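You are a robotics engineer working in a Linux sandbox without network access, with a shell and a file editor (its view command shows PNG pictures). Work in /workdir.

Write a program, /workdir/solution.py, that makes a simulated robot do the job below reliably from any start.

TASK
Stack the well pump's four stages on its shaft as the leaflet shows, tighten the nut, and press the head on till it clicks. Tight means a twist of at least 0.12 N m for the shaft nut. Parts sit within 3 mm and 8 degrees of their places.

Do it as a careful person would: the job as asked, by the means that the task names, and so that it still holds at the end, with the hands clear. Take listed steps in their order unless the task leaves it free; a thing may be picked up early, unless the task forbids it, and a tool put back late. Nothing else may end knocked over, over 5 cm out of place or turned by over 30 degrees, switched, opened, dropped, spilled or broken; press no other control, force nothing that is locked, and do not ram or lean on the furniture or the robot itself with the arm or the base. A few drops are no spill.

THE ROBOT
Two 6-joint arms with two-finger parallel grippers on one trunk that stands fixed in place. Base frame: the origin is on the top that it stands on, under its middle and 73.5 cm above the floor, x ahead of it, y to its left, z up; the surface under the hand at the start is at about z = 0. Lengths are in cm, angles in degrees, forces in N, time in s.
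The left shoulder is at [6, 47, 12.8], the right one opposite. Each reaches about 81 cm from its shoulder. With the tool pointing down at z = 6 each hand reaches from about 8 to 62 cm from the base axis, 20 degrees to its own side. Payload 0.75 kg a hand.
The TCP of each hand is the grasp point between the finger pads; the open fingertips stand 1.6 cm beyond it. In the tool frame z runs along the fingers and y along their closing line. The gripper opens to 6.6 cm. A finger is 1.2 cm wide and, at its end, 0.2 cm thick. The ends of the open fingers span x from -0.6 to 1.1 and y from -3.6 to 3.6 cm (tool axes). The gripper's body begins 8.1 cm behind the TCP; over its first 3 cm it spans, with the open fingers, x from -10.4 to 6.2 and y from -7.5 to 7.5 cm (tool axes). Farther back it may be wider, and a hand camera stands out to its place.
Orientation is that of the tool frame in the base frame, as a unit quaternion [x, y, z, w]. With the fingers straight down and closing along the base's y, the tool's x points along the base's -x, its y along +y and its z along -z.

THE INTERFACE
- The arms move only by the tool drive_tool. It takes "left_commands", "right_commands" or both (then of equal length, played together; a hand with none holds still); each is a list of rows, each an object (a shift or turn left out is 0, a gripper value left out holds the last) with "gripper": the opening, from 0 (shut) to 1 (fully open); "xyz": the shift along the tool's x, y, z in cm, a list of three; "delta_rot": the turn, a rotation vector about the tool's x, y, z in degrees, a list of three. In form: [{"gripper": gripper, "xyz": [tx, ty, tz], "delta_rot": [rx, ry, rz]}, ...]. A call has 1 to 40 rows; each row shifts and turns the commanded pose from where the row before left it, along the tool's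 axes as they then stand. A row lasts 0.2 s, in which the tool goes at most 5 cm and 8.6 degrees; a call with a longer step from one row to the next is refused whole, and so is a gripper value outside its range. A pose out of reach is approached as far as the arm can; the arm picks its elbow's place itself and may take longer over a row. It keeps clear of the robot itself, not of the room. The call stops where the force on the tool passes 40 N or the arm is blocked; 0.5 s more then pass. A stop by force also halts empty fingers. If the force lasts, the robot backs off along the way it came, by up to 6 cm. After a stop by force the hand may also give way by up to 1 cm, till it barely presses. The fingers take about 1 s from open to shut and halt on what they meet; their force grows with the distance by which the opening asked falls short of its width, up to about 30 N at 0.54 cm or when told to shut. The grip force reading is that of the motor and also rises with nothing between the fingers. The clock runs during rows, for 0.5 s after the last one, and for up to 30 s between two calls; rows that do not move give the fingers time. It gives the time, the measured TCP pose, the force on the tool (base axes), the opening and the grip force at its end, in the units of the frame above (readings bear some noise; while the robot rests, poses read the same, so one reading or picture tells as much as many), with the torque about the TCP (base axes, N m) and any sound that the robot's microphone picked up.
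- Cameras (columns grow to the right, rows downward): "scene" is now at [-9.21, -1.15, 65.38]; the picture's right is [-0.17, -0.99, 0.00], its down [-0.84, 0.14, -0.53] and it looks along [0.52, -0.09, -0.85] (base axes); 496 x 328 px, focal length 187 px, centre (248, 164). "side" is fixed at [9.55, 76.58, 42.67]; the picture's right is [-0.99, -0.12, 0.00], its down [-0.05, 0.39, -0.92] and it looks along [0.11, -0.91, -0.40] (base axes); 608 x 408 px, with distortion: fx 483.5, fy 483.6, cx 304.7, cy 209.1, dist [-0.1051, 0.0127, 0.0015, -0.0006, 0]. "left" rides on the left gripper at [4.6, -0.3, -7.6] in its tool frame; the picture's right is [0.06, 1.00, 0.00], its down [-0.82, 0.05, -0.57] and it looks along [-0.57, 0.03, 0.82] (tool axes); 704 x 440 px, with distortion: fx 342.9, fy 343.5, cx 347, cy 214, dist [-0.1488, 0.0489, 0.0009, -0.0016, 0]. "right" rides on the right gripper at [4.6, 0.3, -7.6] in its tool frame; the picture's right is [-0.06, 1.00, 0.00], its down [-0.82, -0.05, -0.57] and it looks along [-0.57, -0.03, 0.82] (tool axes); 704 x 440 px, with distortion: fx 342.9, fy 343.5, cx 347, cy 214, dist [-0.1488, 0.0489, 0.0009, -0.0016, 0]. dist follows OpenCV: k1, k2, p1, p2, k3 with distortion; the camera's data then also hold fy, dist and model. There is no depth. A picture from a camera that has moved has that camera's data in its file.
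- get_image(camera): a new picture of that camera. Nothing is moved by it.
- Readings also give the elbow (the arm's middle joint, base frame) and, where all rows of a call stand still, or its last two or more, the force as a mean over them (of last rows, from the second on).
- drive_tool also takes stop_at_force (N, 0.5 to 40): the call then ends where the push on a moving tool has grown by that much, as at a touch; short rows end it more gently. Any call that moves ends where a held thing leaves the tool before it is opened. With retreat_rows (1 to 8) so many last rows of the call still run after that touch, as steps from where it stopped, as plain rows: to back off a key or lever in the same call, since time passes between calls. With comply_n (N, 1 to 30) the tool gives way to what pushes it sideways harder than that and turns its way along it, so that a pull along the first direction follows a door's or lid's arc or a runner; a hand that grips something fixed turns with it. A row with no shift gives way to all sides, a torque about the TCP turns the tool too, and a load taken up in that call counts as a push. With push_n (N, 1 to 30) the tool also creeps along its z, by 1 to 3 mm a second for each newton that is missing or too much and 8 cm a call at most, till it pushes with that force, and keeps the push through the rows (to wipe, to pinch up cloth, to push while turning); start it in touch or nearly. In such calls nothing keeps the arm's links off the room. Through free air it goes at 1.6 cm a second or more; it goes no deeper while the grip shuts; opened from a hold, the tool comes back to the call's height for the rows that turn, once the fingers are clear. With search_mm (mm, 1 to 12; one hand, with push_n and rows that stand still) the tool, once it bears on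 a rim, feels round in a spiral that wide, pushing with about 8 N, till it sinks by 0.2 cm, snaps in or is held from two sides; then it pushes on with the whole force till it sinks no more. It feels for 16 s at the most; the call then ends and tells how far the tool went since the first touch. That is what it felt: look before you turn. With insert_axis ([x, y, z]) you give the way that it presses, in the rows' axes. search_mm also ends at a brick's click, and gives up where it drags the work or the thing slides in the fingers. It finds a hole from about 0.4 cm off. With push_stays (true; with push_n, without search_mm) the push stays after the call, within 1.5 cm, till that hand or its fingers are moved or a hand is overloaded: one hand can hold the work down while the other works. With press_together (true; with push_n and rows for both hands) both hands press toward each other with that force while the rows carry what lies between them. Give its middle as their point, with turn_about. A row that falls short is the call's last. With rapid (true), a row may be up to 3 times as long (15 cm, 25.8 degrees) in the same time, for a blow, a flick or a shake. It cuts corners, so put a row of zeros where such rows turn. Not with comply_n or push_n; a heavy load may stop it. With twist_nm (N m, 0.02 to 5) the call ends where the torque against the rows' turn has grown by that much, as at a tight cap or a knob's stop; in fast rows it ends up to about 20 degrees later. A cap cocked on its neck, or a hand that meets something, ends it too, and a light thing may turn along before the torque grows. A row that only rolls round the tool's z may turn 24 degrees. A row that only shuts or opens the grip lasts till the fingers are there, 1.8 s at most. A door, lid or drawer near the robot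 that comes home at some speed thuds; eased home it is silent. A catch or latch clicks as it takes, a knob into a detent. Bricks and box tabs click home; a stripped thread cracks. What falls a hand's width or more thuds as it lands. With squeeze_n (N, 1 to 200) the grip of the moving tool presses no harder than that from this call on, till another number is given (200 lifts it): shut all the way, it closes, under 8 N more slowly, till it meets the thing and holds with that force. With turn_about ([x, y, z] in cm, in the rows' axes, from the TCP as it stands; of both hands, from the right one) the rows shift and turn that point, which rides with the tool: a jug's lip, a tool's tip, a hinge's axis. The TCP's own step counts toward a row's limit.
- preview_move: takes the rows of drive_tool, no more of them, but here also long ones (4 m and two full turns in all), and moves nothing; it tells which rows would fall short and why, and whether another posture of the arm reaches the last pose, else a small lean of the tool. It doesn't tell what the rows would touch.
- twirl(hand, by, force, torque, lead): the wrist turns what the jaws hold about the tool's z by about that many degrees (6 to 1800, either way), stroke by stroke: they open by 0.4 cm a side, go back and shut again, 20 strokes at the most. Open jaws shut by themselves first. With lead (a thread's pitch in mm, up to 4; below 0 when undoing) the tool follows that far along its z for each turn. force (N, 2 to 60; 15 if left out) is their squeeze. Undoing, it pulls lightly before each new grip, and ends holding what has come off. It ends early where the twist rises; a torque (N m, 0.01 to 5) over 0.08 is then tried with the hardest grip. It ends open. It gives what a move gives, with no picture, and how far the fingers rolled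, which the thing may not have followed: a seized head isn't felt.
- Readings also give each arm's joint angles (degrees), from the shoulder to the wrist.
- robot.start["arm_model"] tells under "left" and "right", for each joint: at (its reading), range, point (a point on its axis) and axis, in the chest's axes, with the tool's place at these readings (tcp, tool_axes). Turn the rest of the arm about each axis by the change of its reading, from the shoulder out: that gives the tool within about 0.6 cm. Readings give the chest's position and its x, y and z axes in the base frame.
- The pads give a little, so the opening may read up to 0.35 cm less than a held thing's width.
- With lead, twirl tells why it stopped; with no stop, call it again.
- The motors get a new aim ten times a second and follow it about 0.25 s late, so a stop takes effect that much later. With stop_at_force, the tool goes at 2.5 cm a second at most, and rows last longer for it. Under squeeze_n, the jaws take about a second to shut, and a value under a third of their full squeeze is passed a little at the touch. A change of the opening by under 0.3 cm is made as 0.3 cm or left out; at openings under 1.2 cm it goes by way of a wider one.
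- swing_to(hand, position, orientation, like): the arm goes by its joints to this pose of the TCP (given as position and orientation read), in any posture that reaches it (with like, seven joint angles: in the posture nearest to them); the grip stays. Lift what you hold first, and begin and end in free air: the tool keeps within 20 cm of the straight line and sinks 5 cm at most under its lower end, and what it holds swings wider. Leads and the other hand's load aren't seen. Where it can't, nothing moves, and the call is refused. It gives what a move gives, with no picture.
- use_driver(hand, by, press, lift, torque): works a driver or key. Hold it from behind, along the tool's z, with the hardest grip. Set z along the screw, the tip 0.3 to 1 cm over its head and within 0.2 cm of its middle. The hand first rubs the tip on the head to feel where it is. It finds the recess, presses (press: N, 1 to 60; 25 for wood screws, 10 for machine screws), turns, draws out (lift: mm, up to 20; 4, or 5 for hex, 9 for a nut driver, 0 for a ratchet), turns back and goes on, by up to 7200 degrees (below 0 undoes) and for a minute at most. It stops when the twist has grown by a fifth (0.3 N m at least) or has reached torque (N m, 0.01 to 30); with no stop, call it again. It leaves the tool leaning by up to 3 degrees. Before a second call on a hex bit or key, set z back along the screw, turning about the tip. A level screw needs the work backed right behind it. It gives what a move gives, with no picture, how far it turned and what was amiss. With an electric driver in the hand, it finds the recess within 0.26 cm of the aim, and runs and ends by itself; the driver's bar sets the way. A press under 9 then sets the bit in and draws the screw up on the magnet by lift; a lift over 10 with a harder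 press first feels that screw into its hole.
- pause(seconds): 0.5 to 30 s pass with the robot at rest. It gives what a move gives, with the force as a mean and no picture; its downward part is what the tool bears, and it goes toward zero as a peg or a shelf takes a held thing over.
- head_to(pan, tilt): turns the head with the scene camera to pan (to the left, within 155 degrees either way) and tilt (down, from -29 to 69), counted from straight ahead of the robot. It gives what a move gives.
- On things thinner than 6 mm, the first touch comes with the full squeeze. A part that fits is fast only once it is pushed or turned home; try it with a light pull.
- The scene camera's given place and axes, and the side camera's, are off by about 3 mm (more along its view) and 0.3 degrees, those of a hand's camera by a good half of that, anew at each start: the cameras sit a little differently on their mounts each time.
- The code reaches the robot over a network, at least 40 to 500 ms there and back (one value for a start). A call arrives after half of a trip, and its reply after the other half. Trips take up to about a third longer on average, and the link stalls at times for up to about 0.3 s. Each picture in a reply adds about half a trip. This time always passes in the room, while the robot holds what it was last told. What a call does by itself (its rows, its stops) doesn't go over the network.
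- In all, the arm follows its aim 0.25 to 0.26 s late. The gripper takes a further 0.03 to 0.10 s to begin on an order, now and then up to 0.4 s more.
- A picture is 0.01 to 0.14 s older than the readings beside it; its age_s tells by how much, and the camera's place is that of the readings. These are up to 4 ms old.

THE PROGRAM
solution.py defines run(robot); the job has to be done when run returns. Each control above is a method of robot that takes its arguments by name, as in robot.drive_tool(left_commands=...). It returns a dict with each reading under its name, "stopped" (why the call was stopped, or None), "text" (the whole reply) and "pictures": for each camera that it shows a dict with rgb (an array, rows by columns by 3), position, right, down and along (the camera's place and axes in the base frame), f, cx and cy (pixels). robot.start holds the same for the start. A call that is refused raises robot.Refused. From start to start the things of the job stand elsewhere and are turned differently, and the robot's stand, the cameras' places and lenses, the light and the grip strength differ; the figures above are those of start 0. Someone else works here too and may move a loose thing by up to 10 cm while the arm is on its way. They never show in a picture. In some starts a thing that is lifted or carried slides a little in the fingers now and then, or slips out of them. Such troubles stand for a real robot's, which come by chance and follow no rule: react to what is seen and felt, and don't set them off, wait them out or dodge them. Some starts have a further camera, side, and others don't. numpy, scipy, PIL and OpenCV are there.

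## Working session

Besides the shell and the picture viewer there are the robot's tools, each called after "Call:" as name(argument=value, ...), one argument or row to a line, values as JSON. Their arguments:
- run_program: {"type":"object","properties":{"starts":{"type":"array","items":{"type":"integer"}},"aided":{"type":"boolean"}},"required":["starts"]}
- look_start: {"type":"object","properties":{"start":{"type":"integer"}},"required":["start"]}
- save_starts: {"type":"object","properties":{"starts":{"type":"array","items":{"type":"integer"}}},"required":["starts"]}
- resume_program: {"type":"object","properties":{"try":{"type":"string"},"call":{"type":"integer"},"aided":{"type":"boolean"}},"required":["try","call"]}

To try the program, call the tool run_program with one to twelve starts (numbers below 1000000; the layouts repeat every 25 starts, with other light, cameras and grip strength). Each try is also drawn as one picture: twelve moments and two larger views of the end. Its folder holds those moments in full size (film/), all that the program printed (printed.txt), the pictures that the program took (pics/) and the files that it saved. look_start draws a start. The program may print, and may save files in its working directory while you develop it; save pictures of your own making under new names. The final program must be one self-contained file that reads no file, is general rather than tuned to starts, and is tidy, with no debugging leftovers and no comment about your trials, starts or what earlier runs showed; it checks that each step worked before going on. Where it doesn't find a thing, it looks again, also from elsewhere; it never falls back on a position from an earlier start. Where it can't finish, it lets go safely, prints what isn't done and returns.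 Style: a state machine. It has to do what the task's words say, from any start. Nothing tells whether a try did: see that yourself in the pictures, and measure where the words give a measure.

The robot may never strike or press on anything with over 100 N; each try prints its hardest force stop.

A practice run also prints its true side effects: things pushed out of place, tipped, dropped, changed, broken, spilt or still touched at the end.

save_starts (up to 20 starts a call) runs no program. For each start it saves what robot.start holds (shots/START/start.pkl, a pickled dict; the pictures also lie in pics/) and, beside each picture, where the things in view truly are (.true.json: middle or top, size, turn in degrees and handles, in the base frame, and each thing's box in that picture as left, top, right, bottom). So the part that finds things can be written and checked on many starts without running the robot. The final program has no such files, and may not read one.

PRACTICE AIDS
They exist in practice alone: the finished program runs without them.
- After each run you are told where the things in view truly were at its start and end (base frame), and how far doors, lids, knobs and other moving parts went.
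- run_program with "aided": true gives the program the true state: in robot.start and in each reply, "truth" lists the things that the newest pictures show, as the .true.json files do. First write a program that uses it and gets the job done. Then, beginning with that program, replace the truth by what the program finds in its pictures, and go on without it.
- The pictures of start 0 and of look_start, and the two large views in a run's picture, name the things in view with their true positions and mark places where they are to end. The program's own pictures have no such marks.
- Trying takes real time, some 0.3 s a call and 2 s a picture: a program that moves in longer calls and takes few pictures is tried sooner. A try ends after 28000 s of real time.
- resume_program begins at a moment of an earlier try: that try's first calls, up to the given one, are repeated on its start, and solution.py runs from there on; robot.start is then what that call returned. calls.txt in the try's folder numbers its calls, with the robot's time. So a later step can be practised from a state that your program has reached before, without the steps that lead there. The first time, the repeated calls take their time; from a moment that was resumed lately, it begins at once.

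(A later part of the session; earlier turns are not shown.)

```bash
cd /workdir && cat src/40_pump* src/50_parts*
```

```text
# ---------------------------------------------------------------- the pump

TRAY, TRAY_TOP = vec(16.35, 43.85), 1.2         # half sizes
PLATE, PLATE_FOOT, PLATE_TOP = vec(5.5, 7.0), 1.37, 2.3
BOLT, BOLT_TOP = vec(4.3, 5.8), 2.74
BARREL, BASE_SHOULDER = 3.0, 5.2                # radius of the stack and where it begins
HEX_TOP, SHAFT_TOP = 16.4, 18.2
CORNERS = np.array([[1, 1], [-1, 1], [-1, -1], [1, -1]])
LEAFLET_HALF_WIDTH, LEAFLET_LENGTH, LEAFLET_LEAN = 21.3, 30.2, 30 * DEG
# Blocks in the tray's frame: x, y, half length, half width, rounding, height.
TRAY_FLOORS = ([(0, 0, *TRAY, 0, TRAY_TOP), (-3, 31.5, 1.3, 0.4, 0, 2.0)]
               + [(x, y, 0, 0, 1.2, 1.8) for x in (-10, -0.8) for y in (14, 23.2)])
TRAY_UPRIGHTS = [(0, y, 4.5, 0, 0.5, 4.8) for y in (-43.1, 43.1)] + [(8.8, y, 0, 0, 0.5, 1.9) for y in (12, 17, 22, 27)]


def beside(points, blocks):
    """Level distance of each point from each block; negative within it."""
    beyond = np.abs(points[:, None, :2] - blocks[:, :2]) - blocks[:, 2:4]
    return np.hypot(*np.maximum(beyond, 0).T).T + np.minimum(beyond.max(2), 0) - blocks[:, 4]


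def plate_outline(eye, count):
    """Contour of the pump's plate: of each side the lower edge if the eye faces it, else the upper."""
    sides = []
    for a, b in zip(CORNERS, np.roll(CORNERS, -1, 0)):
        out = (a + b) / 2
        z = PLATE_FOOT if out @ eye[:2] > np.abs(out) @ PLATE else PLATE_TOP
        a, b = np.r_[a * PLATE, z], np.r_[b * PLATE, z]
        sides.append(line(0.96 * a + 0.04 * b, 0.04 * a + 0.96 * b, count))
    return np.concatenate(sides)


class Pump:
    """The pump as far as it is built: the landmark that ties both arms to one frame.

    It is light and stands loose, at first in the middle of its tray, with the leaflet behind.
    """

    def __init__(self, pose, leaflet):
        self.pose = self.tray = pose
        self.leaflet = leaflet              # the middle of the leaflet's foot
        self.built = 0                      # number of parts that are in place

    def at(self, z):
        return self.pose.p + z * UP

    @property
    def shoulder(self):
        """Height of the barrel's rim."""
        return max([BASE_SHOULDER] + [seat + kind.wall for kind, seat in STACK[:self.built] if kind.radius == BARREL])

    def on_tray(self, point):
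        """How far a point lies within the edges of the tray; negative if off it."""
        return np.min(TRAY - np.abs(self.tray.inverse(point)[..., :2]), -1)

    def before_leaflet(self, points):
        """How far points lie in front of the leaflet or beside it."""
        x, y, z = self.leaflet.inverse(points).T
        return np.maximum(z * np.sin(LEAFLET_LEAN) - x * np.cos(LEAFLET_LEAN), np.abs(y) - LEAFLET_HALF_WIDTH) - 0.3

    @property
    def floors(self):
        """The blocks that parts may rest on."""
        return np.array(TRAY_FLOORS + [(*self.tray.inverse(self.pose.p)[:2], *PLATE, 0, PLATE_TOP)])

    @property
    def uprights(self):
        """The other blocks: pegs, handles, bolts, barrel and shaft."""
        own = [(np.r_[BOLT * corner, 0], 0.5, BOLT_TOP) for corner in CORNERS]
        own += [(np.zeros(3), BARREL, self.shoulder + 0.4), (np.zeros(3), 0.58, SHAFT_TOP)]
        return np.array(TRAY_UPRIGHTS + [self.post(self.pose(p), radius, height) for p, radius, height in own])

    def post(self, point, radius, height):
        return *self.tray.inverse(point)[:2], 0, 0, radius, height

    def floor_at(self, point, reach):
        """Height of the highest floor within reach of a point."""
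        floors = self.floors
        return floors[beside(self.tray.inverse([point]), floors)[0] < reach, 5].max(initial=0.0)

    def plate_edges(self, eye):
        edges = np.concatenate([plate_outline(eye, 20)]
                               + [arc(0.36, BOLT_TOP, 8, heading_of(-eye), 4.4, BOLT * c) for c in CORNERS])
        return unhidden(edges, eye, [(BARREL + 0.3, 0, self.shoulder + 1.8), (0.9, 0, SHAFT_TOP + 0.3)])

    def rim_edges(self, eye):
        return unhidden(arc(BARREL, self.shoulder, 32, heading_of(-eye), 3.8), eye, [(0.9, 0, SHAFT_TOP + 0.3)])

    @staticmethod
    def tip_edges(eye):
        return np.r_[arc(0.32, SHAFT_TOP, 14, heading_of(-eye), 2.4),
                     flanks(0.385, SHAFT_TOP - 1.2, SHAFT_TOP - 0.15, eye, 12)]

    def round_edges(self, eye):
        """The edges that stay as they are when the pump turns: barrel, uppermost parts and shaft."""
        parts = STACK[:self.built][-3:]
        top = max([self.shoulder + 0.5] + [seat + kind.height for kind, seat in parts])
        solids = [(kind.radius - 0.05, seat, seat + kind.wall - 0.1) for kind, seat in parts]
        rings = [arc(radius, seat + z, int(10 + 8 * radius))
                 for kind, seat in parts for radius, z in kind.rings if 0.6 < radius < BARREL - 0.1]
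        edges = np.concatenate([self.rim_edges(eye), flanks(BARREL, PLATE_TOP + 1, self.shoulder, eye, 16)] + rings)
        edges = unhidden(edges, eye, solids + [(0.6, 0, HEX_TOP), (0.45, 0, SHAFT_TOP)])
        if top < HEX_TOP - 1:
            across = 0.577 * np.cos(wrap(heading_of(eye) + np.pi / 2, 60 * DEG))
            edges = np.r_[edges, flanks(across, top + 0.3, HEX_TOP - 0.3, eye, 16)]
        return np.r_[edges, self.tip_edges(eye)] if top < SHAFT_TOP else edges

    def find_tip(self, view, held):
        """Where the shaft's axis meets the table, by what a held part leaves in sight of the tip."""
        edges = self.pose(self.tip_edges(self.pose.inverse(view.pose.p)))
        edges = edges[~held.hides(edges[:, 0], view)]
        if len(edges) < 12:
            return self.pose.p
        fit = view.fit(lambda x: view.pose.inverse(edges + x), np.zeros(3), (0.08, 0.08, 0.04), (4, 3, 2, 2))
        return self.pose.p + fit.x * vec(1, 1, 0) if fit.support > 0.6 else self.pose.p

    def follow(self, view, reach, cover=None):
        """Finds the pump again within `reach` of where it stood; `cover` is a cylinder that may hide some of it."""
        def outline(pose, *sets):
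            eye = pose.inverse(view.pose.p)
            edges = unhidden(np.concatenate([edges(eye) for edges in sets]), eye, [cover] if cover else [])
            return edges[view.shows(view.project(pose(edges[:, 0])))] if len(edges) else edges

        def best(poses, edges, blur, bias):
            scores = view.match(np.array([(view.pose.inverse * pose)(edges) for pose in poses]), blur, 0.04)
            return poses[np.argmax(scores - bias)]
        pose = self.pose
        for radius, step, blur in ([(reach, 0.3, 3)] if reach > 2 else []) + [(min(reach, 1.5), 0.1, 2)]:
            shifts, edges = level_shifts(radius, step), outline(pose, self.round_edges, self.plate_edges)
            if len(edges) < 20:
                return False
            bias = 0.05 * np.sqrt(np.linalg.norm(shifts, axis=1))
            pose = best([pose.shifted(shift) for shift in shifts], edges, blur, bias)
        edges, turns = outline(pose, self.plate_edges), DEG * np.arange(-24, 25)
        if len(edges) > 15 and reach > 1:
            pose = best([pose * Pose(np.zeros(3), rot_z(a)) for a in turns], edges, 2, 0.1 * np.sqrt(np.abs(turns)))
        edges = outline(pose, self.round_edges, self.plate_edges)
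        if len(edges) < 20:
            return False

        def placed(x):
            return pose.nudged(vec(*x[:3], 0, 0, x[3]))
        fit = view.fit(lambda x: (view.pose.inverse * placed(x))(edges), np.zeros(4), (0.06, 0.06, 0.03, 0.5 * DEG))
        if fit.support < 0.35 + 10 / max(fit.seen, 1):
            return False
        self.pose = placed(fit.x * vec(1, 1, 0, 1))
        return True

    def sight(self, arm, view, doubt):
        """Measures the camera's pose against the pump, looking `doubt` radians round the expected one."""
        camera, x = view.pose, np.zeros(6)
        eye = self.pose.inverse(camera.p)
        edges = self.pose(np.r_[self.plate_edges(eye), self.rim_edges(eye)])
        if view.shows(view.project(edges[:, 0])).sum() < 50:
            return False
        if doubt > 0.5 * DEG:
            steps, rolls = np.arange(-doubt, doubt, 0.5 * DEG), np.linspace(-doubt, doubt, 5) * 0.7
            turns = np.stack(np.meshgrid(steps, steps, rolls), -1).reshape(-1, 3)
            local = camera.inverse(edges[::2])
            scores = view.match(np.einsum("pkj,nji->npki", local, Rotation.from_rotvec(turns).as_matrix()), 2.5, 0.04)
            x[3:] = camera.R @ turns[np.argmax(scores)]
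        spread = np.r_[[doubt * 12] * 3, [doubt] * 3]
        fit = view.fit(lambda z: camera.nudged(z).inverse(edges), x, spread,
                       (7, 5, 4, 3, 2, 2, 1.5) if doubt > 0.5 * DEG else (3, 2, 2, 1.5))
        if fit.support < 0.6 or fit.seen < 50:
            return False
        view.pose = camera.nudged(fit.x)
        anchored = np.linalg.solve(fit.information + 1e-4 * np.eye(6), fit.x / spread ** 2)
        arm.learn(view, camera.nudged(fit.x + anchored), fit.information)
        return True


def find_on_table(view, outline, guess, reach):
    """The pose of an outline that stands within `reach` of a guess, or None."""
    shifts = level_shifts(reach, 0.25)
    guess = guess.shifted(shifts[np.argmax(view.match(view.pose.inverse(guess(outline) + shifts[:, None, None]), 1, 0.1))])

    def placed(x):
        return guess.nudged(vec(x[0], x[1], 0, 0, 0, x[2]))
    fit = view.fit(lambda x: view.pose.inverse(placed(x)(outline)), np.zeros(3), (1, 1, 0.1), (2, 1.5, 1.5))
    return placed(fit.x) if fit.support > 0.6 else None


def find_pump(view):
    """The pump's dark plate on the wooden tray and the leaflet behind it in a scene picture, or None."""
    cell = 0.25
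    xs, ys = np.arange(8, 64, cell), np.arange(-75, 75, cell)
    grid = np.stack([*np.meshgrid(xs, ys), np.full((len(ys), len(xs)), TRAY_TOP)], -1)
    top = view.sample(view.rgb, view.project(grid)).astype(np.float32)
    red, blue = top[..., 0], top[..., 2]
    wood = cv2.morphologyEx(((red > 1.35 * blue) & (red > 60)).astype(np.uint8), cv2.MORPH_OPEN, np.ones((13, 13)))
    count, labels, stats, _ = cv2.connectedComponentsWithStats(wood)
    if count < 2:
        return None
    wood = labels == 1 + np.argmax(stats[1:, cv2.CC_STAT_AREA])
    box = cv2.boxPoints(cv2.minAreaRect(grid[wood][:, :2].astype(np.float32))).astype(float)
    tray = Pose(np.r_[box.mean(0), 0], rot_z(wrap(heading_of(box[1] - box[0]), np.pi / 2)))
    half = np.abs(tray.inverse(np.c_[box, np.zeros(4)])[0, :2])
    on_tray = np.all(np.abs(tray.inverse(grid)[..., :2]) < half - 1, -1)
    dark = (on_tray & (red < 1.15 * blue) & (red < 0.5 * np.median(red[wood]))).astype(np.float32)
    share = cv2.blur(dark, tuple((2 * PLATE / cell).astype(int)))
    if share.max() < 0.4 or half.prod() < 0.4 * TRAY.prod():
        return None
    guess = Pose(grid.reshape(-1, 3)[np.argmax(share)] * vec(1, 1, 0), tray.R)
    pump = find_on_table(view, plate_outline(guess.inverse(view.pose.p), 16), guess, 3.5)
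    if pump is None:
        return None
    side, top = vec(0, LEAFLET_HALF_WIDTH, 0), rot_y(LEAFLET_LEAN) @ (LEAFLET_LENGTH * UP)
    sheet = np.r_[line(-side, side, 40), line(side, side + top, 24), line(-side, top - side, 24)]
    leaflet = find_on_table(view, sheet, pump * Pose(vec(TRAY[0] + 4, 0, 0)), 10)
    return leaflet and Pump(pump, leaflet)


# ---------------------------------------------------------------- the parts

@dataclass(frozen=True)
class Kind:
    """A kind of part.  Its frame has the origin at the middle of its foot and z along its bore."""
    name: str
    radius: float
    height: float
    wall: float                 # height of its outer wall
    grip: float                 # height of the fingertips on it
    width: float                # between the fingers
    rings: tuple                # round edges seen from above: (radius, height)
    colour: tuple
    hexagon: float = 0.0        # width across the flats of the hexagon on its top
    keyed: bool = False         # its hexagon has to line up with the shaft's

    @property
    def large(self):
        return self.radius > 2

    @property
    def rolls(self):
        return self.height > self.radius and not self.large

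    @property
    def gripped_by_flats(self):
        return self.width < 2 * self.radius

    def outline(self, eye):
        """Its edges as seen from `eye`, both in its own frame."""
        if not self.large and eye[2] < self.height / 2:
            return self.outline(self.upended(eye)) * vec(1, -1, -1) + self.height * UP
        rings = self.rings
        if self is SPACER:          # from afar the two edges of its thin wall are seen farther apart
            rings = [(0.71 + side * max(0.08, 0.0035 * np.linalg.norm(eye)), self.height) for side in (1, -1)]
        edges = [arc(radius, z, int(14 + 12 * radius)) for radius, z in rings]
        if self.hexagon:
            edges.append(hexagon(self.hexagon, self.height, int(4 + self.hexagon)))
        edges = np.concatenate(edges)
        crown = max([self.hexagon / 2] + [radius for radius, z in rings if z == self.height])
        edges = edges[~behind_cylinder(edges[:, 0], eye, crown, 0, self.height - 0.02)
                      | (np.hypot(*edges[:, 0, :2].T) < crown)]
        off_axis = np.hypot(*eye[:2])
        if self is NUT and off_axis > abs(eye[2]):
            corners = [rot_z(k * 60 * DEG) @ vec(self.radius, 0, 0) for k in range(7)]
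            for a, b in zip(corners, corners[1:]):
                if unit(a + b) @ eye > self.radius:
                    edges = np.concatenate([edges, line(a, b, 4)] + [line(c, c + self.wall * UP, 5) for c in (a, b)])
        elif off_axis > self.radius + 0.3 * abs(eye[2]) and self.wall > 0.5 and self is not NUT:
            span = 2 * np.arccos(self.radius / off_axis)
            edges = np.r_[edges, arc(self.radius, 0, int(8 + 6 * self.radius), heading_of(eye), span)]
            if self is not IMPELLER:
                edges = np.r_[edges, flanks(self.radius, 0.1, self.wall - 0.1, eye, 6)]
        return edges

    @property
    def upended(self):
        return Pose(self.height * UP, rot_x(np.pi))

    def cloud(self, margin=0.0):
        return cylinder(self.radius + margin, 0, self.height)


# Colours as ranges of saturation, redness and brightness, all in logarithms of the channels.
CREAM = (-0.1, -0.2, -0.55), (0.55, 0.1, 1.0)
GREY = (-0.3, -0.1, -2.5), (0.65, 0.1, 0.3)
BRONZE = (0.7, -0.04, -2.5), (2.0, 0.2, 0.3)
BRASS = (0.85, -0.6, -2.5), (2.5, -0.07, 0.3)

IMPELLER = Kind("impeller", 2.5, 1.2, 0.9, 0.15, 5.0, ((2.5, 0.9), (1.5, 0.9), (1.0, 1.2)), CREAM, 1.03, keyed=True)
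SPACER = Kind("spacer", 0.8, 1.2, 1.2, 0.5, 1.6, ((0.79, 1.2), (0.63, 1.2)), GREY)
DIFFUSER = Kind("diffuser", 3.0, 2.8, 2.4, 1.1, 6.0, ((3.0, 2.4), (2.7, 2.8), (0.86, 2.8)), GREY)
BUSH = Kind("bush", 0.9, 1.6, 1.6, 0.6, 1.8, ((0.89, 1.6), (0.63, 1.6)), BRONZE)
SPIDER = Kind("spider", 3.0, 2.6, 2.05, 0.9, 6.0,
              ((2.97, 2.05), (2.68, 2.6), (2.3, 2.6), (1.44, 2.03), (1.2, 2.03), (0.94, 2.03)), GREY)
WASHER = Kind("washer", 0.9, 0.2, 0.2, -0.25, 1.8, ((0.89, 0.2), (0.44, 0.2)), GREY)
NUT = Kind("nut", 0.87, 1.6, 1.6, 0.7, 1.5, ((0.45, 1.6),), BRASS, 1.44)
HEAD = Kind("head", 3.0, 4.1, 2.17, 3.0, 3.6, ((3.0, 2.17), (2.75, 2.53), (1.3, 4.1)), BRASS, 3.62, keyed=True)
KINDS = IMPELLER, SPACER, DIFFUSER, BUSH, SPIDER, WASHER, NUT, HEAD

# The leaflet's order, with the height at which each part's foot comes to sit.
STACK = [(kind, seat + 2.4 * stage) for stage in range(4)
         for kind, seat in ((IMPELLER, 5.7), (SPACER, 6.9), (DIFFUSER, 5.2))]
STACK += [(BUSH, 15.25), (SPIDER, 14.75), (WASHER, 16.8), (NUT, 17.0), (HEAD, 16.75)]
# Where those come to rest first that have to be turned or pressed from there.
LANDING = {NUT: 17.7, HEAD: 17.35}


@dataclass(eq=False)
class Part:
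    kind: Kind
    pose: Pose
    score: float = 0.0          # how well the last picture bore it out, 0 to 1
    examined: bool = False      # it has been seen from close by

    @property
    def middle(self):
        return self.pose(self.kind.height / 2 * UP)

    @property
    def lean(self):
        return np.arccos(min(abs(self.pose.axis[2]), 1))

    @property
    def lying(self):
        return self.lean > 60 * DEG

    def edges(self, view):
        return self.pose(self.kind.outline(self.pose.inverse(view.pose.p)))

    def hides(self, points, view):
        kind, local = self.kind, self.pose.inverse
        return behind_cylinder(local(points), local(view.pose.p), kind.radius + 0.1, -0.1, kind.height)

    def overlaps(self, other):
        return dist(self.middle[:2], other.middle[:2]) < 0.8 * (self.kind.radius + other.kind.radius)

    def off_colour(self, view):
        """By how much its colour in a picture is wrong for its kind."""
        spots = np.concatenate([arc(share * self.kind.radius, 0, 24)[:, 0] for share in (0.3, 0.5, 0.7, 0.9)])
        red, green, blue = np.log(view.sample(view.light, view.project(self.middle + spots)) + 0.04).T
        vivid = np.argsort(red - blue)[-24:]
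        colour = vec((red - blue)[vivid].mean(), (red - 1.5 * green + 0.5 * blue)[vivid].mean(), np.percentile(green, 75))
        return min(np.abs(colour - np.clip(colour, *self.kind.colour)) @ vec(0.6, 2.0, 0.5), 0.4)

    def slide(self, view, reach):
        """Shifts it to where its outline matches the picture best."""
        shifts = level_shifts(reach, 0.16)
        blur = round(np.clip((0.13 if self.kind.large else 0.1) * view.focal[0] / dist(view.pose.p, self.middle), 1, 3))
        scores = view.match(view.pose.inverse(self.edges(view)) + (shifts @ view.pose.R)[:, None, None], blur)
        self.pose, self.score = self.pose.shifted(shifts[np.argmax(scores)]), scores.max()

    def best_of(self, view, poses, blur):
        """Takes on the pose whose outline matches the picture best."""
        edges = self.kind.outline(self.pose.inverse(view.pose.p))
        scores = view.match(np.array([(view.pose.inverse * pose)(edges) for pose in poses]), blur)
        self.pose = poses[np.argmax(scores)]

    def refine(self, view, expected, frame, spread):
        """Fits the pose; it is expected within `spread` of `expected`, along and about a frame's axes."""
        edges, local = self.kind.outline(self.pose.inverse(view.pose.p)), frame.inverse * expected

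        def placed(x):
            return frame * Pose(x[:3], rot(x[3:])) * local
        start = frame.inverse * self.pose * local.inverse
        fit = view.fit(lambda x: (view.pose.inverse * placed(x))(edges), np.r_[start.p, rot_vector(start.R)], spread)
        self.pose = placed(fit.x)
        sharp = view.match(view.pose.inverse(self.pose(edges))[None], 1.0)[0]
        self.score = (fit.support * min(fit.seen / len(edges) / 0.6, 1) + sharp) / 2

    def find_spin(self, view):
        if self.kind.hexagon:
            self.best_of(view, [self.pose * Pose(np.zeros(3), rot_z(a * DEG)) for a in range(-30, 30, 4)], 1.0)

    def locate(self, view):
        """Measures a resting part whose place is nearly known."""
        if not self.lying:
            self.find_spin(view)
        lean = (4 if self.kind.large else 0.5) * DEG
        self.refine(view, self.pose, Pose(self.middle), (0.5, 0.5, 0.1, lean, lean, 10 * DEG))
        self.score -= self.off_colour(view) + 0.06 * self.lying

    def locate_held(self, view, tool):
        """Measures a part between the fingers, where it may have slid and swung."""
        expected, across = self.pose, tool.R[:, 1]
        frame = Pose(tool(PAD), np.c_[unit(np.cross(across, expected.axis)), across,
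                                      unit(expected.axis - across * (across @ expected.axis))])
        moves = [Pose(vec(x, 0, z), rot_y(a * DEG)) for x in np.linspace(-0.6, 0.6, 13)
                 for z in np.linspace(-0.6, 0.4, 6) for a in range(-18, 19, 6)]
        self.best_of(view, [frame * move * frame.inverse * expected for move in moves], 2.0)
        self.find_spin(view)
        spin = (10 if self.kind.hexagon else 0.1) * DEG
        self.refine(view, expected, frame, (0.2, 0.05, 0.12, 1.5 * DEG, 4 * DEG, spin))
```

```bash
cd /workdir && cat src/60_room* src/70_search*
```

```text
# ---------------------------------------------------------------- room to move

FAR = 5.0                       # things farther off than this are of no concern
# The gripper's body in the tool frame: rail, two cameras and neck.
HAND_BOXES = [((-3.3, -7.5, -11.3), (3.0, 7.5, -7.9)), ((3.0, -0.9, -9.5), (6.2, 0.9, -7.3)),
              ((-11.5, -2.6, -14.8), (-5.7, 2.6, -10.0)), ((-5.7, -3.0, -22.0), (2.5, 3.0, -11.3))]
# Sections of a finger: z, x from and to, y from and to, margin to keep.
FINGER_SECTIONS = np.array([[1.6, -0.14, 0.76, 0, 0.27, 0.0], [-2.0, -1.45, 1.6, 0.36, 1.75, 0.2],
                            [-5.5, -2.8, 2.8, 0.7, 2.9, 0.4], [-7.9, -2.8, 2.8, 0.9, 3.2, 0.5]])


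@lru_cache(maxsize=None)
def hand_cloud(opening):
    """Points on the hand in the tool frame, each with the margin that it is to keep."""
    points = []
    for low, high in HAND_BOXES:
        grid = np.stack(np.meshgrid(*[np.linspace(a, b, int((b - a) / 1.3) + 2) for a, b in zip(low, high)]), -1)
        skin = grid[np.any(np.isclose(grid, low) | np.isclose(grid, high), -1)]
        points += [(*p, 0.7) for p in skin]
    for z in 1.6 - 9.5 * np.linspace(0, 1, 13) ** 1.5:
        _, x0, x1, y0, y1, margin = [np.interp(-z, -FINGER_SECTIONS[:, 0], c) for c in FINGER_SECTIONS.T]
        points += [(x, side * (y + opening / 2), z, margin)
                   for x in np.linspace(x0, x1, 3) for y in (y0, y1) for side in (-1, 1)]
    return np.array(points)


class Room:
    """What the arms have to keep clear of: the fixtures, the pump, the robot and the loose parts."""

    def __init__(self, pump, arms, parts):
        posts = [(np.zeros(3), 6.5, 70)] + [(arm.shoulder, r, h) for arm in arms for r, h in ((11, 8), (8, 19))]
        for part in parts:
            cloud = part.pose(part.kind.cloud())
            posts.append((part.middle, np.hypot(*(cloud - part.middle)[:, :2].T).max(), cloud[:, 2].max()))
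        self.pump, self.blocks = pump, np.r_[pump.floors, pump.uprights, [pump.post(*post) for post in posts]]

    def gaps(self, points):
        """Distance of each point from the nearest thing; negative inside it."""
        p, blocks = self.pump.tray.inverse(points), self.blocks
        blocks = blocks[np.all(np.abs(blocks[:, :2] - p[:, :2].mean(0))
                               < blocks[:, 2:4] + blocks[:, 4:5] + np.ptp(p[:, :2], axis=0) + FAR, 1)
                        & (blocks[:, 5] > p[:, 2].min() - FAR)]
        side, above = beside(p, blocks), p[:, 2:] - blocks[:, 5]
        gaps = np.hypot(np.maximum(side, 0), np.maximum(above, 0)) + np.minimum(np.maximum(side, above), 0)
        return np.min([gaps.min(1, initial=FAR), self.pump.before_leaflet(points), p[:, 2]], 0)

    def clearances(self, arm, q, opening, load=None):
        """Room left round the fingertips with their load, and round the rest of the arm."""
        cloud, tool = hand_cloud(round(opening, 1)), arm.tool_at(q)
        gaps, tips = self.gaps(tool(cloud[:, :3])) - cloud[:, 3], cloud[:, 2] > -1
        elbow, wrist, _ = arm.chain(q)
        body = min(gaps[~tips].min(), self.gaps(np.linspace(wrist, elbow, 12)[:7]).min() - 3.0)
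        if load is not None:
            return min(gaps[tips].min(), self.gaps(tool(load)).min()), body
        return gaps[tips].min(), body

    def route(self, arm, goal, opening, load=None):
        """Joint waypoints from where the arm is to `goal` that keep clear of everything."""
        def clearance(q):
            return min(self.clearances(arm, q, opening, load))

        def shortfall(path):
            """By how much a way passes things closer than is comfortable."""
            worst = 0.0
            for a, b in zip(path, path[1:]):
                for q in np.linspace(a, b, int(travel_time(a, b) / (2.2 * DEG)) + 2)[1:]:
                    here, gap = arm.tool_at(q).p, clearance(q)
                    wanted = min([1.8] + [room - 0.15 + 0.2 * dist(here, end) for end, room in ends])
                    worst = max(worst, wanted - gap if gap > min(wanted, 0.2) - 0.2 else np.inf)
                    if worst >= best[0]:
                        return worst
            return worst

        def travel_time(a, b):
            return np.abs((a - b) * vec(1, 1, 1, 0.5, 0.5, 0.3)).max()
        start = arm.joints
        ends = [(arm.tool_at(q).p, clearance(q)) for q in (start, goal)]
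        paths = [[start] + [arm.raised(q, h) for q, h in ((start, first), (goal, second)) if h > arm.tool_at(q).p[2] + 1]
                 + [goal] for first in (0, 11, 17, 24, 28) for second in (0, 11, 17, 24, 28)]
        best = np.inf, None
        for path in sorted(paths, key=lambda path: sum(map(travel_time, path, path[1:]))):
            lack = shortfall(path)
            if lack < best[0]:
                best = lack, path[1:]
            if lack < 0.1:
                break
        if best[1] is None:
            raise Trouble(f"no clear way for the {arm.side} arm")
        return best[1]


# ---------------------------------------------------------------- grasps

LOOK_BACK = 5.0                 # how far the hand stands back from a grasp to look at the part
BITE = 0.35                     # how far slanting fingers reach past a part's axis
HOVER = SHAFT_TOP + 2.5         # height of a part's foot while it is lined up with the shaft


@dataclass
class Grasp:
    arm: Arm
    held: Pose                  # the part in the tool frame
    upended: bool               # a lying part is taken with its foot as its top
    spin: float                 # how the part is turned on the shaft
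    opening: float

    def tool_on(self, part):
        return (part.pose * part.kind.upended if self.upended else part.pose) * self.held.inverse


def stood_back(tool, by=LOOK_BACK):
    return tool.shifted(-by * tool.axis)


def posture_cost(room, arm, poses, opening):
    """How awkward some tool poses are; infinite if one is out of reach or touches anything."""
    postures = [arm.solve(pose, spare=0.5) for pose in poses]
    if any(q is None for q in postures):
        return np.inf
    cost = 0.0
    for q in postures:
        tips, body = room.clearances(arm, q, opening)
        if tips < -0.3 or body < 0:
            return np.inf
        stretch = dist(arm.chain(q)[1], arm.shoulder)
        cost = max(cost, 0.3 * q[3] ** 2 + 0.15 * q[5] ** 2 + (max(stretch - 54, 0) / 5) ** 2
                   + 8 * max(25 * DEG - q[4], 0) + 12 * max(0.3 - tips, 0) + 1.5 * max(1 - body, 0))
    return cost


def plan_grasp(room, pump, arms, part, seat, near=None):
    """The least awkward way to take a part and set it on the shaft; `near` favours a tool pose."""
    kind = part.kind
    opening = min(kind.width + 1.1, JAW)

    def tool_in_part(spin, tilt, grip):
        axes = hand_axes(spin * DEG, tilt * DEG)
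        return Pose(grip * UP - axes @ PAD + BITE * axes[:, 2] * vec(1, 1, 0), axes)

    @lru_cache(maxsize=None)
    def placing_cost(arm, heading, tilt, grip):
        tools = [Pose(pump.at(z), pump.pose.R) * tool_in_part(heading, tilt, grip) for z in (seat + 1.0, HOVER)]
        return posture_cost(room, arm, tools + [stood_back(tools[0], 4)], opening)

    if part.lying:
        level = heading_of(part.pose.R[2, :2]) / DEG
        ways = [(3 + abs(tilt - 45) / 20 + abs(roll) / 10, upended, (-level if upended else level) + side + roll,
                 sign * tilt, kind.height / 2)
                for upended in (False, True) for side in (0, 180) for roll in (0, -8, 8, -16, 16, -24, 24)
                for sign in (-1, 1) for tilt in (37, 45, 52, 59, 66)]
    else:
        grip = kind.grip if pump.floor_at(part.middle, 0.6) > TRAY_TOP else max(kind.grip, -0.03)
        ways = [(((tilt - 16) / 22) ** 2 + 7 * higher, False, spin, tilt, grip + higher)
                for spin in range(0, 360, 60 if kind.gripped_by_flats else 15)
                for tilt in (-40, -20, 0, 10, 16, 22, 28, 32, 36, 40, 44, 48, 52)
                for higher in ((0, 0.3) if kind.rolls else (0,))]
    options = []
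    for cost, upended, spin, tilt, grip in ways:
        grasp = Grasp(None, tool_in_part(spin, tilt, grip).inverse, upended, 0.0, opening)
        tool = grasp.tool_on(part)
        if near:
            cost += 1.5 * np.linalg.norm(rot_vector(tool.R @ near.R.T))
        options += [(cost, arm, grasp, tool, spin, tilt, grip) for arm in arms if arm.solve(tool) is not None]
    best = np.inf, None
    for cost, arm, grasp, tool, spin, tilt, grip in sorted(options, key=lambda option: option[0]):
        if cost >= best[0]:
            break
        headings = range(spin % 60, 360, 60) if kind.keyed else range(0, 360, 15)
        placing, heading = min((placing_cost(arm, heading, tilt, grip), heading) for heading in headings)
        if cost + placing < best[0]:
            cost += placing + posture_cost(room, arm, [tool, stood_back(tool), tool.shifted(3 * UP)], opening)
            sight = np.linspace(stood_back(tool)(arm.camera_mount().p), part.middle + kind.height / 2 * UP, 20)
            cost += 4 * max(1 - room.gaps(sight[:-4]).min(), 0)
            if cost < best[0]:
                best = cost, replace(grasp, arm=arm, spin=(heading - spin) * DEG)
    return best


# ---------------------------------------------------------------- finding parts

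CELL, SEARCH_LEVEL = 0.1, 3.0   # grid and height of the top view in which parts are sought
WORTH_A_LOOK = 0.33             # least score of something that may be a part
CONVINCING = 0.36               # least score of a part that is seen from close by


def ring_kernel(inner, outer):
    """Weights that sum up, round a ring, how well the edges run along it."""
    x, y = np.meshgrid(*2 * [CELL * np.arange(-int(outer / CELL), int(outer / CELL) + 1)], indexing="ij")
    ring = (inner <= np.hypot(x, y)) & (np.hypot(x, y) <= outer)
    return ring * np.exp(2j * np.arctan2(y, x)) / ring.sum()


def round_things(view, middle, reach, large):
    """Pixels at which something round of the given size lies within `reach` of a point."""
    x, y = np.meshgrid(*2 * [np.arange(-reach - 3, reach + 3, CELL)], indexing="ij")
    local = view.pose.inverse(np.stack([x + middle[0], y + middle[1], np.full_like(x, SEARCH_LEVEL)], -1))
    pixels = view.pixels(local.astype(np.float32))
    shown = view.shows(pixels) & (np.linalg.norm(local, axis=-1) < np.minimum(2 * local[..., 2], 45))
    top = cv2.GaussianBlur(np.log(view.sample(view.light, pixels) + 0.04), (0, 0), 1.0)
    slope = cv2.Scharr(top, -1, 0, 1) + 1j * cv2.Scharr(top, -1, 1, 0)
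    grain, contrast = shown * (slope ** 2).sum(2), shown * (np.abs(slope) ** 2).sum(2)
    edges, *one_way = [cv2.GaussianBlur(np.float32(share / (contrast + 4)), (0, 0), 0.6 / CELL)
                       for share in (contrast, grain.real, grain.imag)]
    crossing = edges - np.hypot(*one_way)       # nil along a straight edge
    rim, apart, least = ((2.35, 3.05), 41, 0.08) if large else ((0.5, 1.0), 17, 0.26)
    roundness = sum(cv2.filter2D(np.float32(half(grain / (contrast + 1))), -1, half(ring_kernel(*rim)))
                    for half in (np.real, np.imag))
    peaks = (roundness > 0.24) & (roundness == cv2.dilate(roundness, np.ones((apart, apart))))
    return pixels[peaks & shown & (crossing > least) & (np.hypot(x, y) < reach)]


def spots_above_floor(view, pump, pixel, height):
    """The points that a pixel may show, given their height above the table or whatever else is under them."""
    spots = {floor: view.ground(pixel, floor + height)[0] for floor in {0.0, *pump.floors[:, 5]}}
    return [spot for floor, spot in spots.items()
            if floor in {pump.floor_at(spot + shift, 0.1) for shift in level_shifts(1.0, 0.5)}]


def may_rest(pump, part):
    """Whether a part stands clear of the leaflet, and leans or else rests on what is under it."""
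    kind, middle = part.kind, part.middle
    bottom = middle[2] - (kind.width if part.lying else kind.height) / 2
    level = pump.floor_at(middle, 0.4) - 0.35 < bottom < pump.floor_at(middle, 0.6) + 0.35
    return pump.before_leaflet(middle) > 0.4 and (level or (kind.large and part.lean > 5 * DEG))


def resting_poses(kind, view, pump, pixel):
    """The ways in which a part that shows at a pixel may rest there."""
    poses = [Pose(spot - kind.wall * UP) for spot in spots_above_floor(view, pump, pixel, kind.wall)]
    spot = view.ground(pixel, TRAY_TOP / 2 + kind.wall)[0]
    inside = pump.on_tray(spot)
    if kind.large and -4.2 < inside < 0.8:
        inward = unit(vec(*[pump.on_tray(spot + 0.1 * e) - inside for e in np.eye(3)]))
        lean = np.arctan2(TRAY_TOP, kind.radius + np.clip(-inside - 0.6, 0, kind.radius))
        R = rot(lean * np.cross(inward, UP))
        top = view.ground(pixel, kind.radius * np.sin(lean) + kind.wall * np.cos(lean))[0]
        poses.append(Pose(top - kind.wall * R[:, 2], R))
    for middle in spots_above_floor(view, pump, pixel, kind.width / 2) if kind.rolls else []:
        for R in (rot_z(a * DEG) @ rot_y(np.pi / 2) @ rot_z(np.pi / 2) for a in range(0, 180, 15)):
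            poses.append(Pose(middle - kind.height / 2 * R[:, 2], R))
    return poses


def plausibility(part):
    """Its score, less an allowance for the washer, whose plain outline fits the top of any small part."""
    return part.score - 0.17 * (part.kind is WASHER)


def doubtful(pump, part):
    """Whether a part needs a closer look.  By the tray's edge a small one may stand on either level."""
    by_edge = not part.kind.large and abs(pump.on_tray(part.middle)) < 2.5
    return not part.examined and (part.lying or by_edge or plausibility(part) < 0.52)


def identify(view, pump, pixel, kinds):
    """The part that best explains what a picture shows at a pixel, or None."""
    guesses = []
    for kind in kinds:
        options = [Part(kind, pose) for pose in resting_poses(kind, view, pump, pixel)]
        for part in options:
            part.slide(view, 1.0 if kind.large else 1.3)
        options = sorted((part for part in options if may_rest(pump, part)), key=lambda part: -part.score)
        for lying in (False, True):
            guesses += [part for part in options if part.lying == lying][:2]
    for part in guesses:
        part.score -= part.off_colour(view)
    guesses = sorted(guesses, key=plausibility)[-6:]
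    for part in guesses:
        part.locate(view)
    return max((part for part in guesses if may_rest(pump, part)), key=plausibility, default=None)


def distinct(parts):
    """Of parts that overlap, keeps the examined before the rest, the large before the small, then the most plausible."""
    kept = []
    for part in sorted(parts, key=lambda part: (part.examined, part.kind.large, plausibility(part)), reverse=True):
        if not any(part.overlaps(other) for other in kept):
            kept.append(part)
    return kept


def mask_fixtures(view, pump):
    """Leaves out the fixed things that could pass for parts."""
    for x, y, length, _, rounding, height in pump.uprights:
        view.mask(pump.tray(np.concatenate([cylinder(rounding + 0.25, TRAY_TOP, height + 0.1, (x + end, y))
                                            for end in (-length, length)])))
    for frame, size, z in ((pump.tray, TRAY, TRAY_TOP), (pump.pose, PLATE, PLATE_TOP)):
        for corner in CORNERS:
            view.mask(frame(cylinder(0.8, z - 1, z, corner * size)))
    for side in (-1, 1):
        view.mask(pump.leaflet(cylinder(0.9, 0, 1, (0.6, side * (LEAFLET_HALF_WIDTH - 0.5)))))


def find_parts(view, pump, room, middle, reach, suspect=None):
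    """What may be loose parts within `reach` of a point; `room` holds only what is fixed."""
    mask_fixtures(view, pump)
    parts = []
    for large in (True, False):
        for part in parts:
            view.mask(part.pose(part.kind.cloud(0.3)))
        pixels = list(round_things(view, middle, reach, large))
        if suspect and suspect.kind.large == large:
            suspect.slide(view, 1.0)
            suspect.locate(view)
            parts.append(suspect)
            pixels.append(view.project(suspect.middle + 0.3 * suspect.kind.height * UP))
        for pixel in pixels:
            spot = view.ground(pixel, SEARCH_LEVEL)[0]
            if pump.on_tray(spot) > -12 and room.gaps(np.linspace(spot, view.pose.p, 40)).min() > -0.3:
                parts.append(identify(view, pump, pixel, [kind for kind in KINDS if kind.large == large]))
        parts = [part for part in parts if part and part.score > WORTH_A_LOOK and may_rest(pump, part)
                 and room.gaps(part.middle[None])[0] > -0.1]
    return distinct(parts)


def find_on_shaft(view, pump, kind, seat):
    """A part that sits on the shaft at its seat or has stuck above it, or None."""
    if seat + kind.height < HEX_TOP:
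        view.mask(pump.pose(cylinder(0.62, seat + kind.height + 0.3, HEX_TOP)))
    for low, high, least in ((seat - 0.3, seat + 1.0, 0.35), (seat + 1.0, SHAFT_TOP + 0.3, 0.5)):
        part = Part(kind, Pose(pump.at(low), pump.pose.R))
        part.best_of(view, [Pose(pump.at(z), pump.pose.R @ rot_z(spin * DEG)) for z in np.arange(low, high, 0.1)
                            for spin in range(0, 60 if kind.hexagon else 1, 6)], 1.5)
        part.refine(view, part.pose, Pose(part.pose.p), (0.08, 0.08, 0.2, 2 * DEG, 2 * DEG, 5 * DEG))
        part.score -= part.off_colour(view) * (3 if kind is WASHER else 1)    # the bush has the washer's outline
        if part.score > least:
            return part
    return None
```

```bash
cd /workdir && sed -n 1,300p src/80_job*
```

```text
# ---------------------------------------------------------------- the job

# Looks at the pump that calibrate an arm: turn from the arm's bearing, tilt of the tool, its height,
# and how far the line of sight lies below and beside the fingers (degrees and cm).
CALIBRATION_LOOKS = [(0, 15, 25, 18, 0), (45, 10, 24, 12, 8), (-45, 10, 24, 12, -8),
                     (-30, 35, 23, 15, 10), (30, 35, 23, 15, -10), (0, 0, 23, 22, 0)]
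PATIENCE = 9                        # setbacks with one part before the job is given up
NUT_FREE, NUT_LIGHT = 2.5, 1.22     # openings that clear the nut and that hold it lightly
NUT_TWIST = 0.25                    # N m to which the nut is tightened
STROKE = 240 * DEG
# Where a part is tried on the shaft, in turn: shift from the axis and, for a keyed part, twist.
TRIALS = [(np.zeros(3), 0.0)] + [(rot_z(k * 144 * DEG) @ vec(0.14, 0, 0), twist * DEG)
                                 for k, twist in enumerate((4, -4, 8, -8, 0))]
# Pushes on the head, in N: away from the arm's shoulder, across and down.
PUSHES = [(1, 0, 8), (2, 0, 14), (3, 0, 19), (3.5, 0, 23), (0, 0, 26), (7, 0, 26), (4, 0, 29), (4, 3, 26), (4, -3, 26)]


class Job:
    """The state machine: each state is a method that returns the next one."""

    def __init__(self, robot):
        self.robot = robot
        self.arms = [Arm(robot, "right"), Arm(robot, "left")]
        self.pump = None
        self.loose = []             # parts known to lie about
        self.dismissed = []         # places where something passed for a part
        self.sought = KINDS         # what a survey has to find
        self.search_from = None
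        self.done = 0               # number of parts that are in place
        self.setbacks = 0           # with the present part
        self.part = self.grasp = None
        self.gripping = False
        self.taken_at = None        # the tool's pose where the part was picked up
        self.axis = None            # where the working arm sees the shaft
        self.snug = False           # the nut has run down to its seat
        self.eased = False          # the nut has been pulled tight once and eased off again
        self.fastened = False       # the present part has been tightened or has clicked

    # -- helpers

    @property
    def kind(self):
        return STACK[self.done][0]

    @property
    def seat(self):
        return STACK[self.done][1]

    @property
    def arm(self):
        return self.grasp.arm

    @property
    def held(self):
        return self.arm.tool * self.grasp.held

    @property
    def holding(self):
        return self.gripping and self.kind.width - 0.55 < self.arm.opening < self.kind.width + 0.35

    def at_shaft(self, point):
        return dist(point[:2], self.pump.pose.p[:2]) < 1.5

    def needed(self, kind):
        return sum(other is kind for other, _ in STACK[self.done:])

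    def known(self, kind):
        return [part for part in self.loose if part.kind is kind and not doubtful(self.pump, part)]

    def forget(self, part):
        self.loose = [other for other in self.loose if other is not part]

    def room(self, without=None):
        return Room(self.pump, self.arms, [part for part in self.loose if part is not without])

    def note_parts(self, view, middle, reach):
        """Adds what a picture shows near a point to the known parts."""
        found = find_parts(view, self.pump, Room(self.pump, self.arms, []), middle, reach)
        self.loose = distinct(self.loose + [part for part in found if not self.is_dismissed(part)])

    def is_dismissed(self, part):
        return plausibility(part) < 0.6 and any(dist(part.middle, spot) < 2 for spot in self.dismissed)

    def examine(self, view, part):
        """Replaces a part by what a close picture shows at its place, and returns that."""
        middle = part.middle
        self.forget(part)
        found = find_parts(view, self.pump, Room(self.pump, self.arms, []), middle, 8, part)
        for other in found:
            other.examined = dist(other.middle, middle) < 1.5 + other.kind.radius and other.score > CONVINCING
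        self.loose = distinct(self.loose + [other for other in found if other.examined or not self.is_dismissed(other)])
        there = [other for other in self.loose if not doubtful(self.pump, other) and dist(other.middle, middle) < 2.5]
        if not there:
            self.dismissed.append(middle)
            self.loose = [other for other in self.loose if other.examined or not self.is_dismissed(other)]
        return there

    def go(self, arm, goal, jaws=None):
        """Takes an arm to a tool pose by a clear way."""
        load = self.grasp.held(self.kind.cloud()) if self.gripping and arm is self.arm else None
        path = self.room().route(arm, arm.through([goal])[0], max(arm.opening, jaws or 0), load)
        arm.follow(path, 1.0 if load is None else 0.7, jaws, still=2)
        arm.trim()

    def arm_for(self, point):
        return self.arms[int(point[1] > self.pump.tray.p[1] / 2)]

    @staticmethod
    def parking(arm):
        out = np.sign(arm.shoulder[1]) * 10 * DEG
        return Pose(arm.shoulder * vec(1, 1, 0) + rot_z(out) @ vec(24, 0, 25), hand_axes(out, 0))

    def make_way_for(self, arm):
        for other in self.arms:
            if other is not arm and dist(other.tool.p, self.parking(other).p) > 5:
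                self.go(other, self.parking(other))

    def look_at(self, arm, target, turn, tilt, height, below, beside=0):
        """A picture of a point from the nearest viewpoint to the given one that the arm can take."""
        for lean in [*range(tilt, 56, 5), *range(tilt - 5, -36, -5)]:
            axes = hand_axes(arm.bearing(target) + turn * DEG, lean * DEG)
            ray = axes @ vec(-np.sin(below * DEG), np.tan(beside * DEG), np.cos(below * DEG))
            mount = axes @ arm.camera_mount().p
            goal = Pose(target + ray * (height + mount[2] - target[2]) / ray[2] - mount, axes)
            if posture_cost(self.room(), arm, [goal], JAW) < np.inf:
                self.make_way_for(arm)
                self.go(arm, goal, JAW)
                return arm.look()
        return None

    def tool_for(self, foot, spin=0.0):
        """The tool pose that holds the part upright on the shaft's axis with its foot at a height."""
        return Pose(self.axis + foot * UP, self.pump.pose.R @ rot_z(self.grasp.spin + spin)) * self.grasp.held.inverse

    def force_on_shaft(self, outward, across, down):
        return rot_z(self.arm.bearing(self.axis)) @ vec(outward, across, -down)

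    def find_pump_again(self):
        """Takes a good look at the pump, which may have been shifted or turned."""
        free = [arm for arm in self.arms if not (self.gripping and arm is self.arm)]
        arm = min(free, key=lambda arm: dist(arm.tool.p, self.pump.pose.p))
        for look in CALIBRATION_LOOKS:
            view = self.look_at(arm, self.pump.at(4), *look)
            if view and self.pump.follow(view, 11):
                return
        raise Trouble("the pump was not found again")

    def lift_off_shaft(self):
        self.arm.glide(self.arm.tool.shifted(max(HOVER - self.held.p[2], 0) * UP), pace=0.25)

    def let_go(self):
        arm = self.arm
        arm.follow([arm.joints], still=0)
        arm.set_jaws(self.grasp.opening, still=1)
        self.gripping = False
        if arm.solve(stood_back(arm.tool)) is None:
            arm.follow([arm.raised(arm.joints, arm.tool.p[2] + LOOK_BACK)], 0.5, still=2)
        else:
            arm.glide(stood_back(arm.tool), pace=0.5, still=2)
        arm.trim()

    def setback(self, why, then):
        print(f"Step {self.done + 1}, {self.kind.name}: {why}")
        self.setbacks += 1
        return then if self.setbacks <= PATIENCE else self.give_up

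    def advance(self, state):
        """Runs one state and returns the next."""
        try:
            return state()
        except (Trouble, self.robot.Refused) as trouble:
            if state in (self.finish, self.give_up):
                print(f"The arms could not be parked: {trouble}")
                return None
            return self.setback(trouble, self.recover)

    # -- states: finding the way about

    def clear_view(self):
        for arm in self.arms:
            arm.rest()
            arm.follow([arm.raised(arm.joints, 25)] + arm.through([self.parking(arm)]))
        return self.seek_pump

    def seek_pump(self):
        for pan, tilt in ((0, 55), (-12, 50), (12, 60)):
            self.robot.head_to(pan=pan, tilt=tilt)
            self.pump = find_pump(View(self.robot.get_image(camera="scene")["pictures"]["scene"]))
            if self.pump:
                return self.calibrate
        raise Trouble("the pump was not found")

    def calibrate(self):
        for arm in self.arms:
            arm.sightings = []
            for look in 2 * CALIBRATION_LOOKS:
                if len(arm.sightings) == len(CALIBRATION_LOOKS):
                    break
                view = self.look_at(arm, self.pump.at(4), *look)
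                if view and not arm.finger_fit:
                    arm.find_fingers(view)
                if view and arm.finger_fit:
                    self.pump.sight(arm, view, max(7 / (1 + 0.8 * len(arm.sightings)), 1) * DEG)
            if len(arm.sightings) < 4:
                raise Trouble(f"the {arm.side} arm could not be calibrated")
        self.search_from = self.pump.pose(vec(8, 14, 0))
        return self.survey

    def survey(self):
        """Looks over the table, outward from one place, till enough of the parts sought are known."""
        self.grasp, pump = None, self.pump
        spots = pump.tray(np.mgrid[-26:23:4, -54:55:4, 2.5:3].reshape(3, -1).T)
        spots = spots[Room(pump, self.arms, []).gaps(spots) > 0.5]
        far_side = [self.arm_for(spot) is not self.arm_for(self.search_from) for spot in spots]
        order = np.linalg.norm(spots - self.search_from, axis=1) + 60 * np.array(far_side) + 150 * (pump.on_tray(spots) < -3)
        spots, turn = spots[np.argsort(order)], (0, 30, -30)[self.setbacks % 3]
        while len(spots) and any(len(self.known(kind)) < self.needed(kind) for kind in self.sought):
            first, unseen = spots[0], np.arange(len(spots)) > 0
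            view = self.look_at(self.arm_for(first), first, turn, -10, 23, 20)
            if view:
                rings = view.project(spots[:, None] + arc(3.2, 0, 10)[:, 0])
                unseen &= ((view.shows(rings).mean(1) < 0.85) | (np.linalg.norm(spots - view.pose.p, axis=1) > 38)
                           | (np.linalg.norm(spots - first, axis=1) > 21))
                self.note_parts(view, first, 24)
            spots = spots[unseen]
            for part in [part for part in self.loose if doubtful(pump, part) and part.kind in self.sought]:
                view = part in self.loose and self.look_at(self.arm_for(part.middle), part.middle, turn, 0, 12, 15)
                if view:
                    self.examine(view, part)
        if not self.known(self.kind):
            self.dismissed = []
            return self.setback("it was not found", self.survey)
        return self.choose

    # -- states: fetching a part

    def choose(self):
        self.sought = [self.kind]
        if not self.known(self.kind):
            return self.survey
        plans = []
        for part in self.known(self.kind):
            cost, grasp = plan_grasp(self.room(part), self.pump, self.arms, part, self.seat)
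            plans.append((cost + 10 * max(0.55 - part.score, 0), grasp, part))
        _, self.grasp, self.part = min(plans, key=lambda plan: plan[0])
        self.search_from = self.part.middle
        if self.grasp is None:
            self.loose = [part for part in self.loose if part.kind is not self.kind
                          and dist(part.middle, self.search_from) > 8]
            return self.setback("it cannot be reached", self.survey)
        self.make_way_for(self.arm)
        return self.inspect

    def inspect(self):
        """Looks at the part from just behind the grasp, till the grasp needs no more change."""
        for _ in range(3):
            self.go(self.arm, stood_back(self.grasp.tool_on(self.part)), JAW)
            there = [part for part in self.examine(self.arm.look(), self.part) if part.kind is self.kind]
            if not there:
                return self.setback("it is not where it was", self.survey)
            self.part = there[0]
            _, grasp = plan_grasp(self.room(self.part), self.pump, [self.arm], self.part, self.seat, self.arm.tool)
            if grasp is None:
                return self.setback("this arm cannot take it", self.choose)
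            self.grasp = grasp
            change = stood_back(grasp.tool_on(self.part)).offset_from(self.arm.tool)
            if np.linalg.norm(change[:3]) < 2 and np.linalg.norm(change[3:]) < 16 * DEG:
                break
        return self.pick

    def pick(self):
        arm, kind, grasp = self.arm, self.kind, self.grasp
        tool = grasp.tool_on(self.part)
        self.forget(self.part)
        near = stood_back(tool, min(kind.height - kind.grip + 0.8, 2.2))
        arm.glide(near, jaws=grasp.opening, still=2)
        arm.trim()
        arm.settle(near, PAD, 0.12, 0.25, tries=3)
        arm.glide(tool, pace=0.2)
        if arm.tool(PAD)[2] - tool(PAD)[2] > 0.55:
            raise Trouble("the fingers met something beside it")
        arm.trim()
        arm.settle(tool, PAD, 0.18, 0.18, tries=2)
        arm.set_jaws(0, still=1)
        self.gripping = True
        if not self.holding:
            if self.part.score < 0.45:
                self.dismissed.append(self.part.middle)
            raise Trouble("the fingers missed it")
        grasp.held = arm.tool.inverse * (self.part.pose * kind.upended if grasp.upended else self.part.pose)
        grasp.held.p[1] = 0
        if self.at_shaft(self.held.p):
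            self.lift_off_shaft()
        else:
            self.taken_at = arm.tool
            arm.glide(arm.tool.shifted(3 * UP))
        arm.trim()
        return self.carry

    def carry(self):
```

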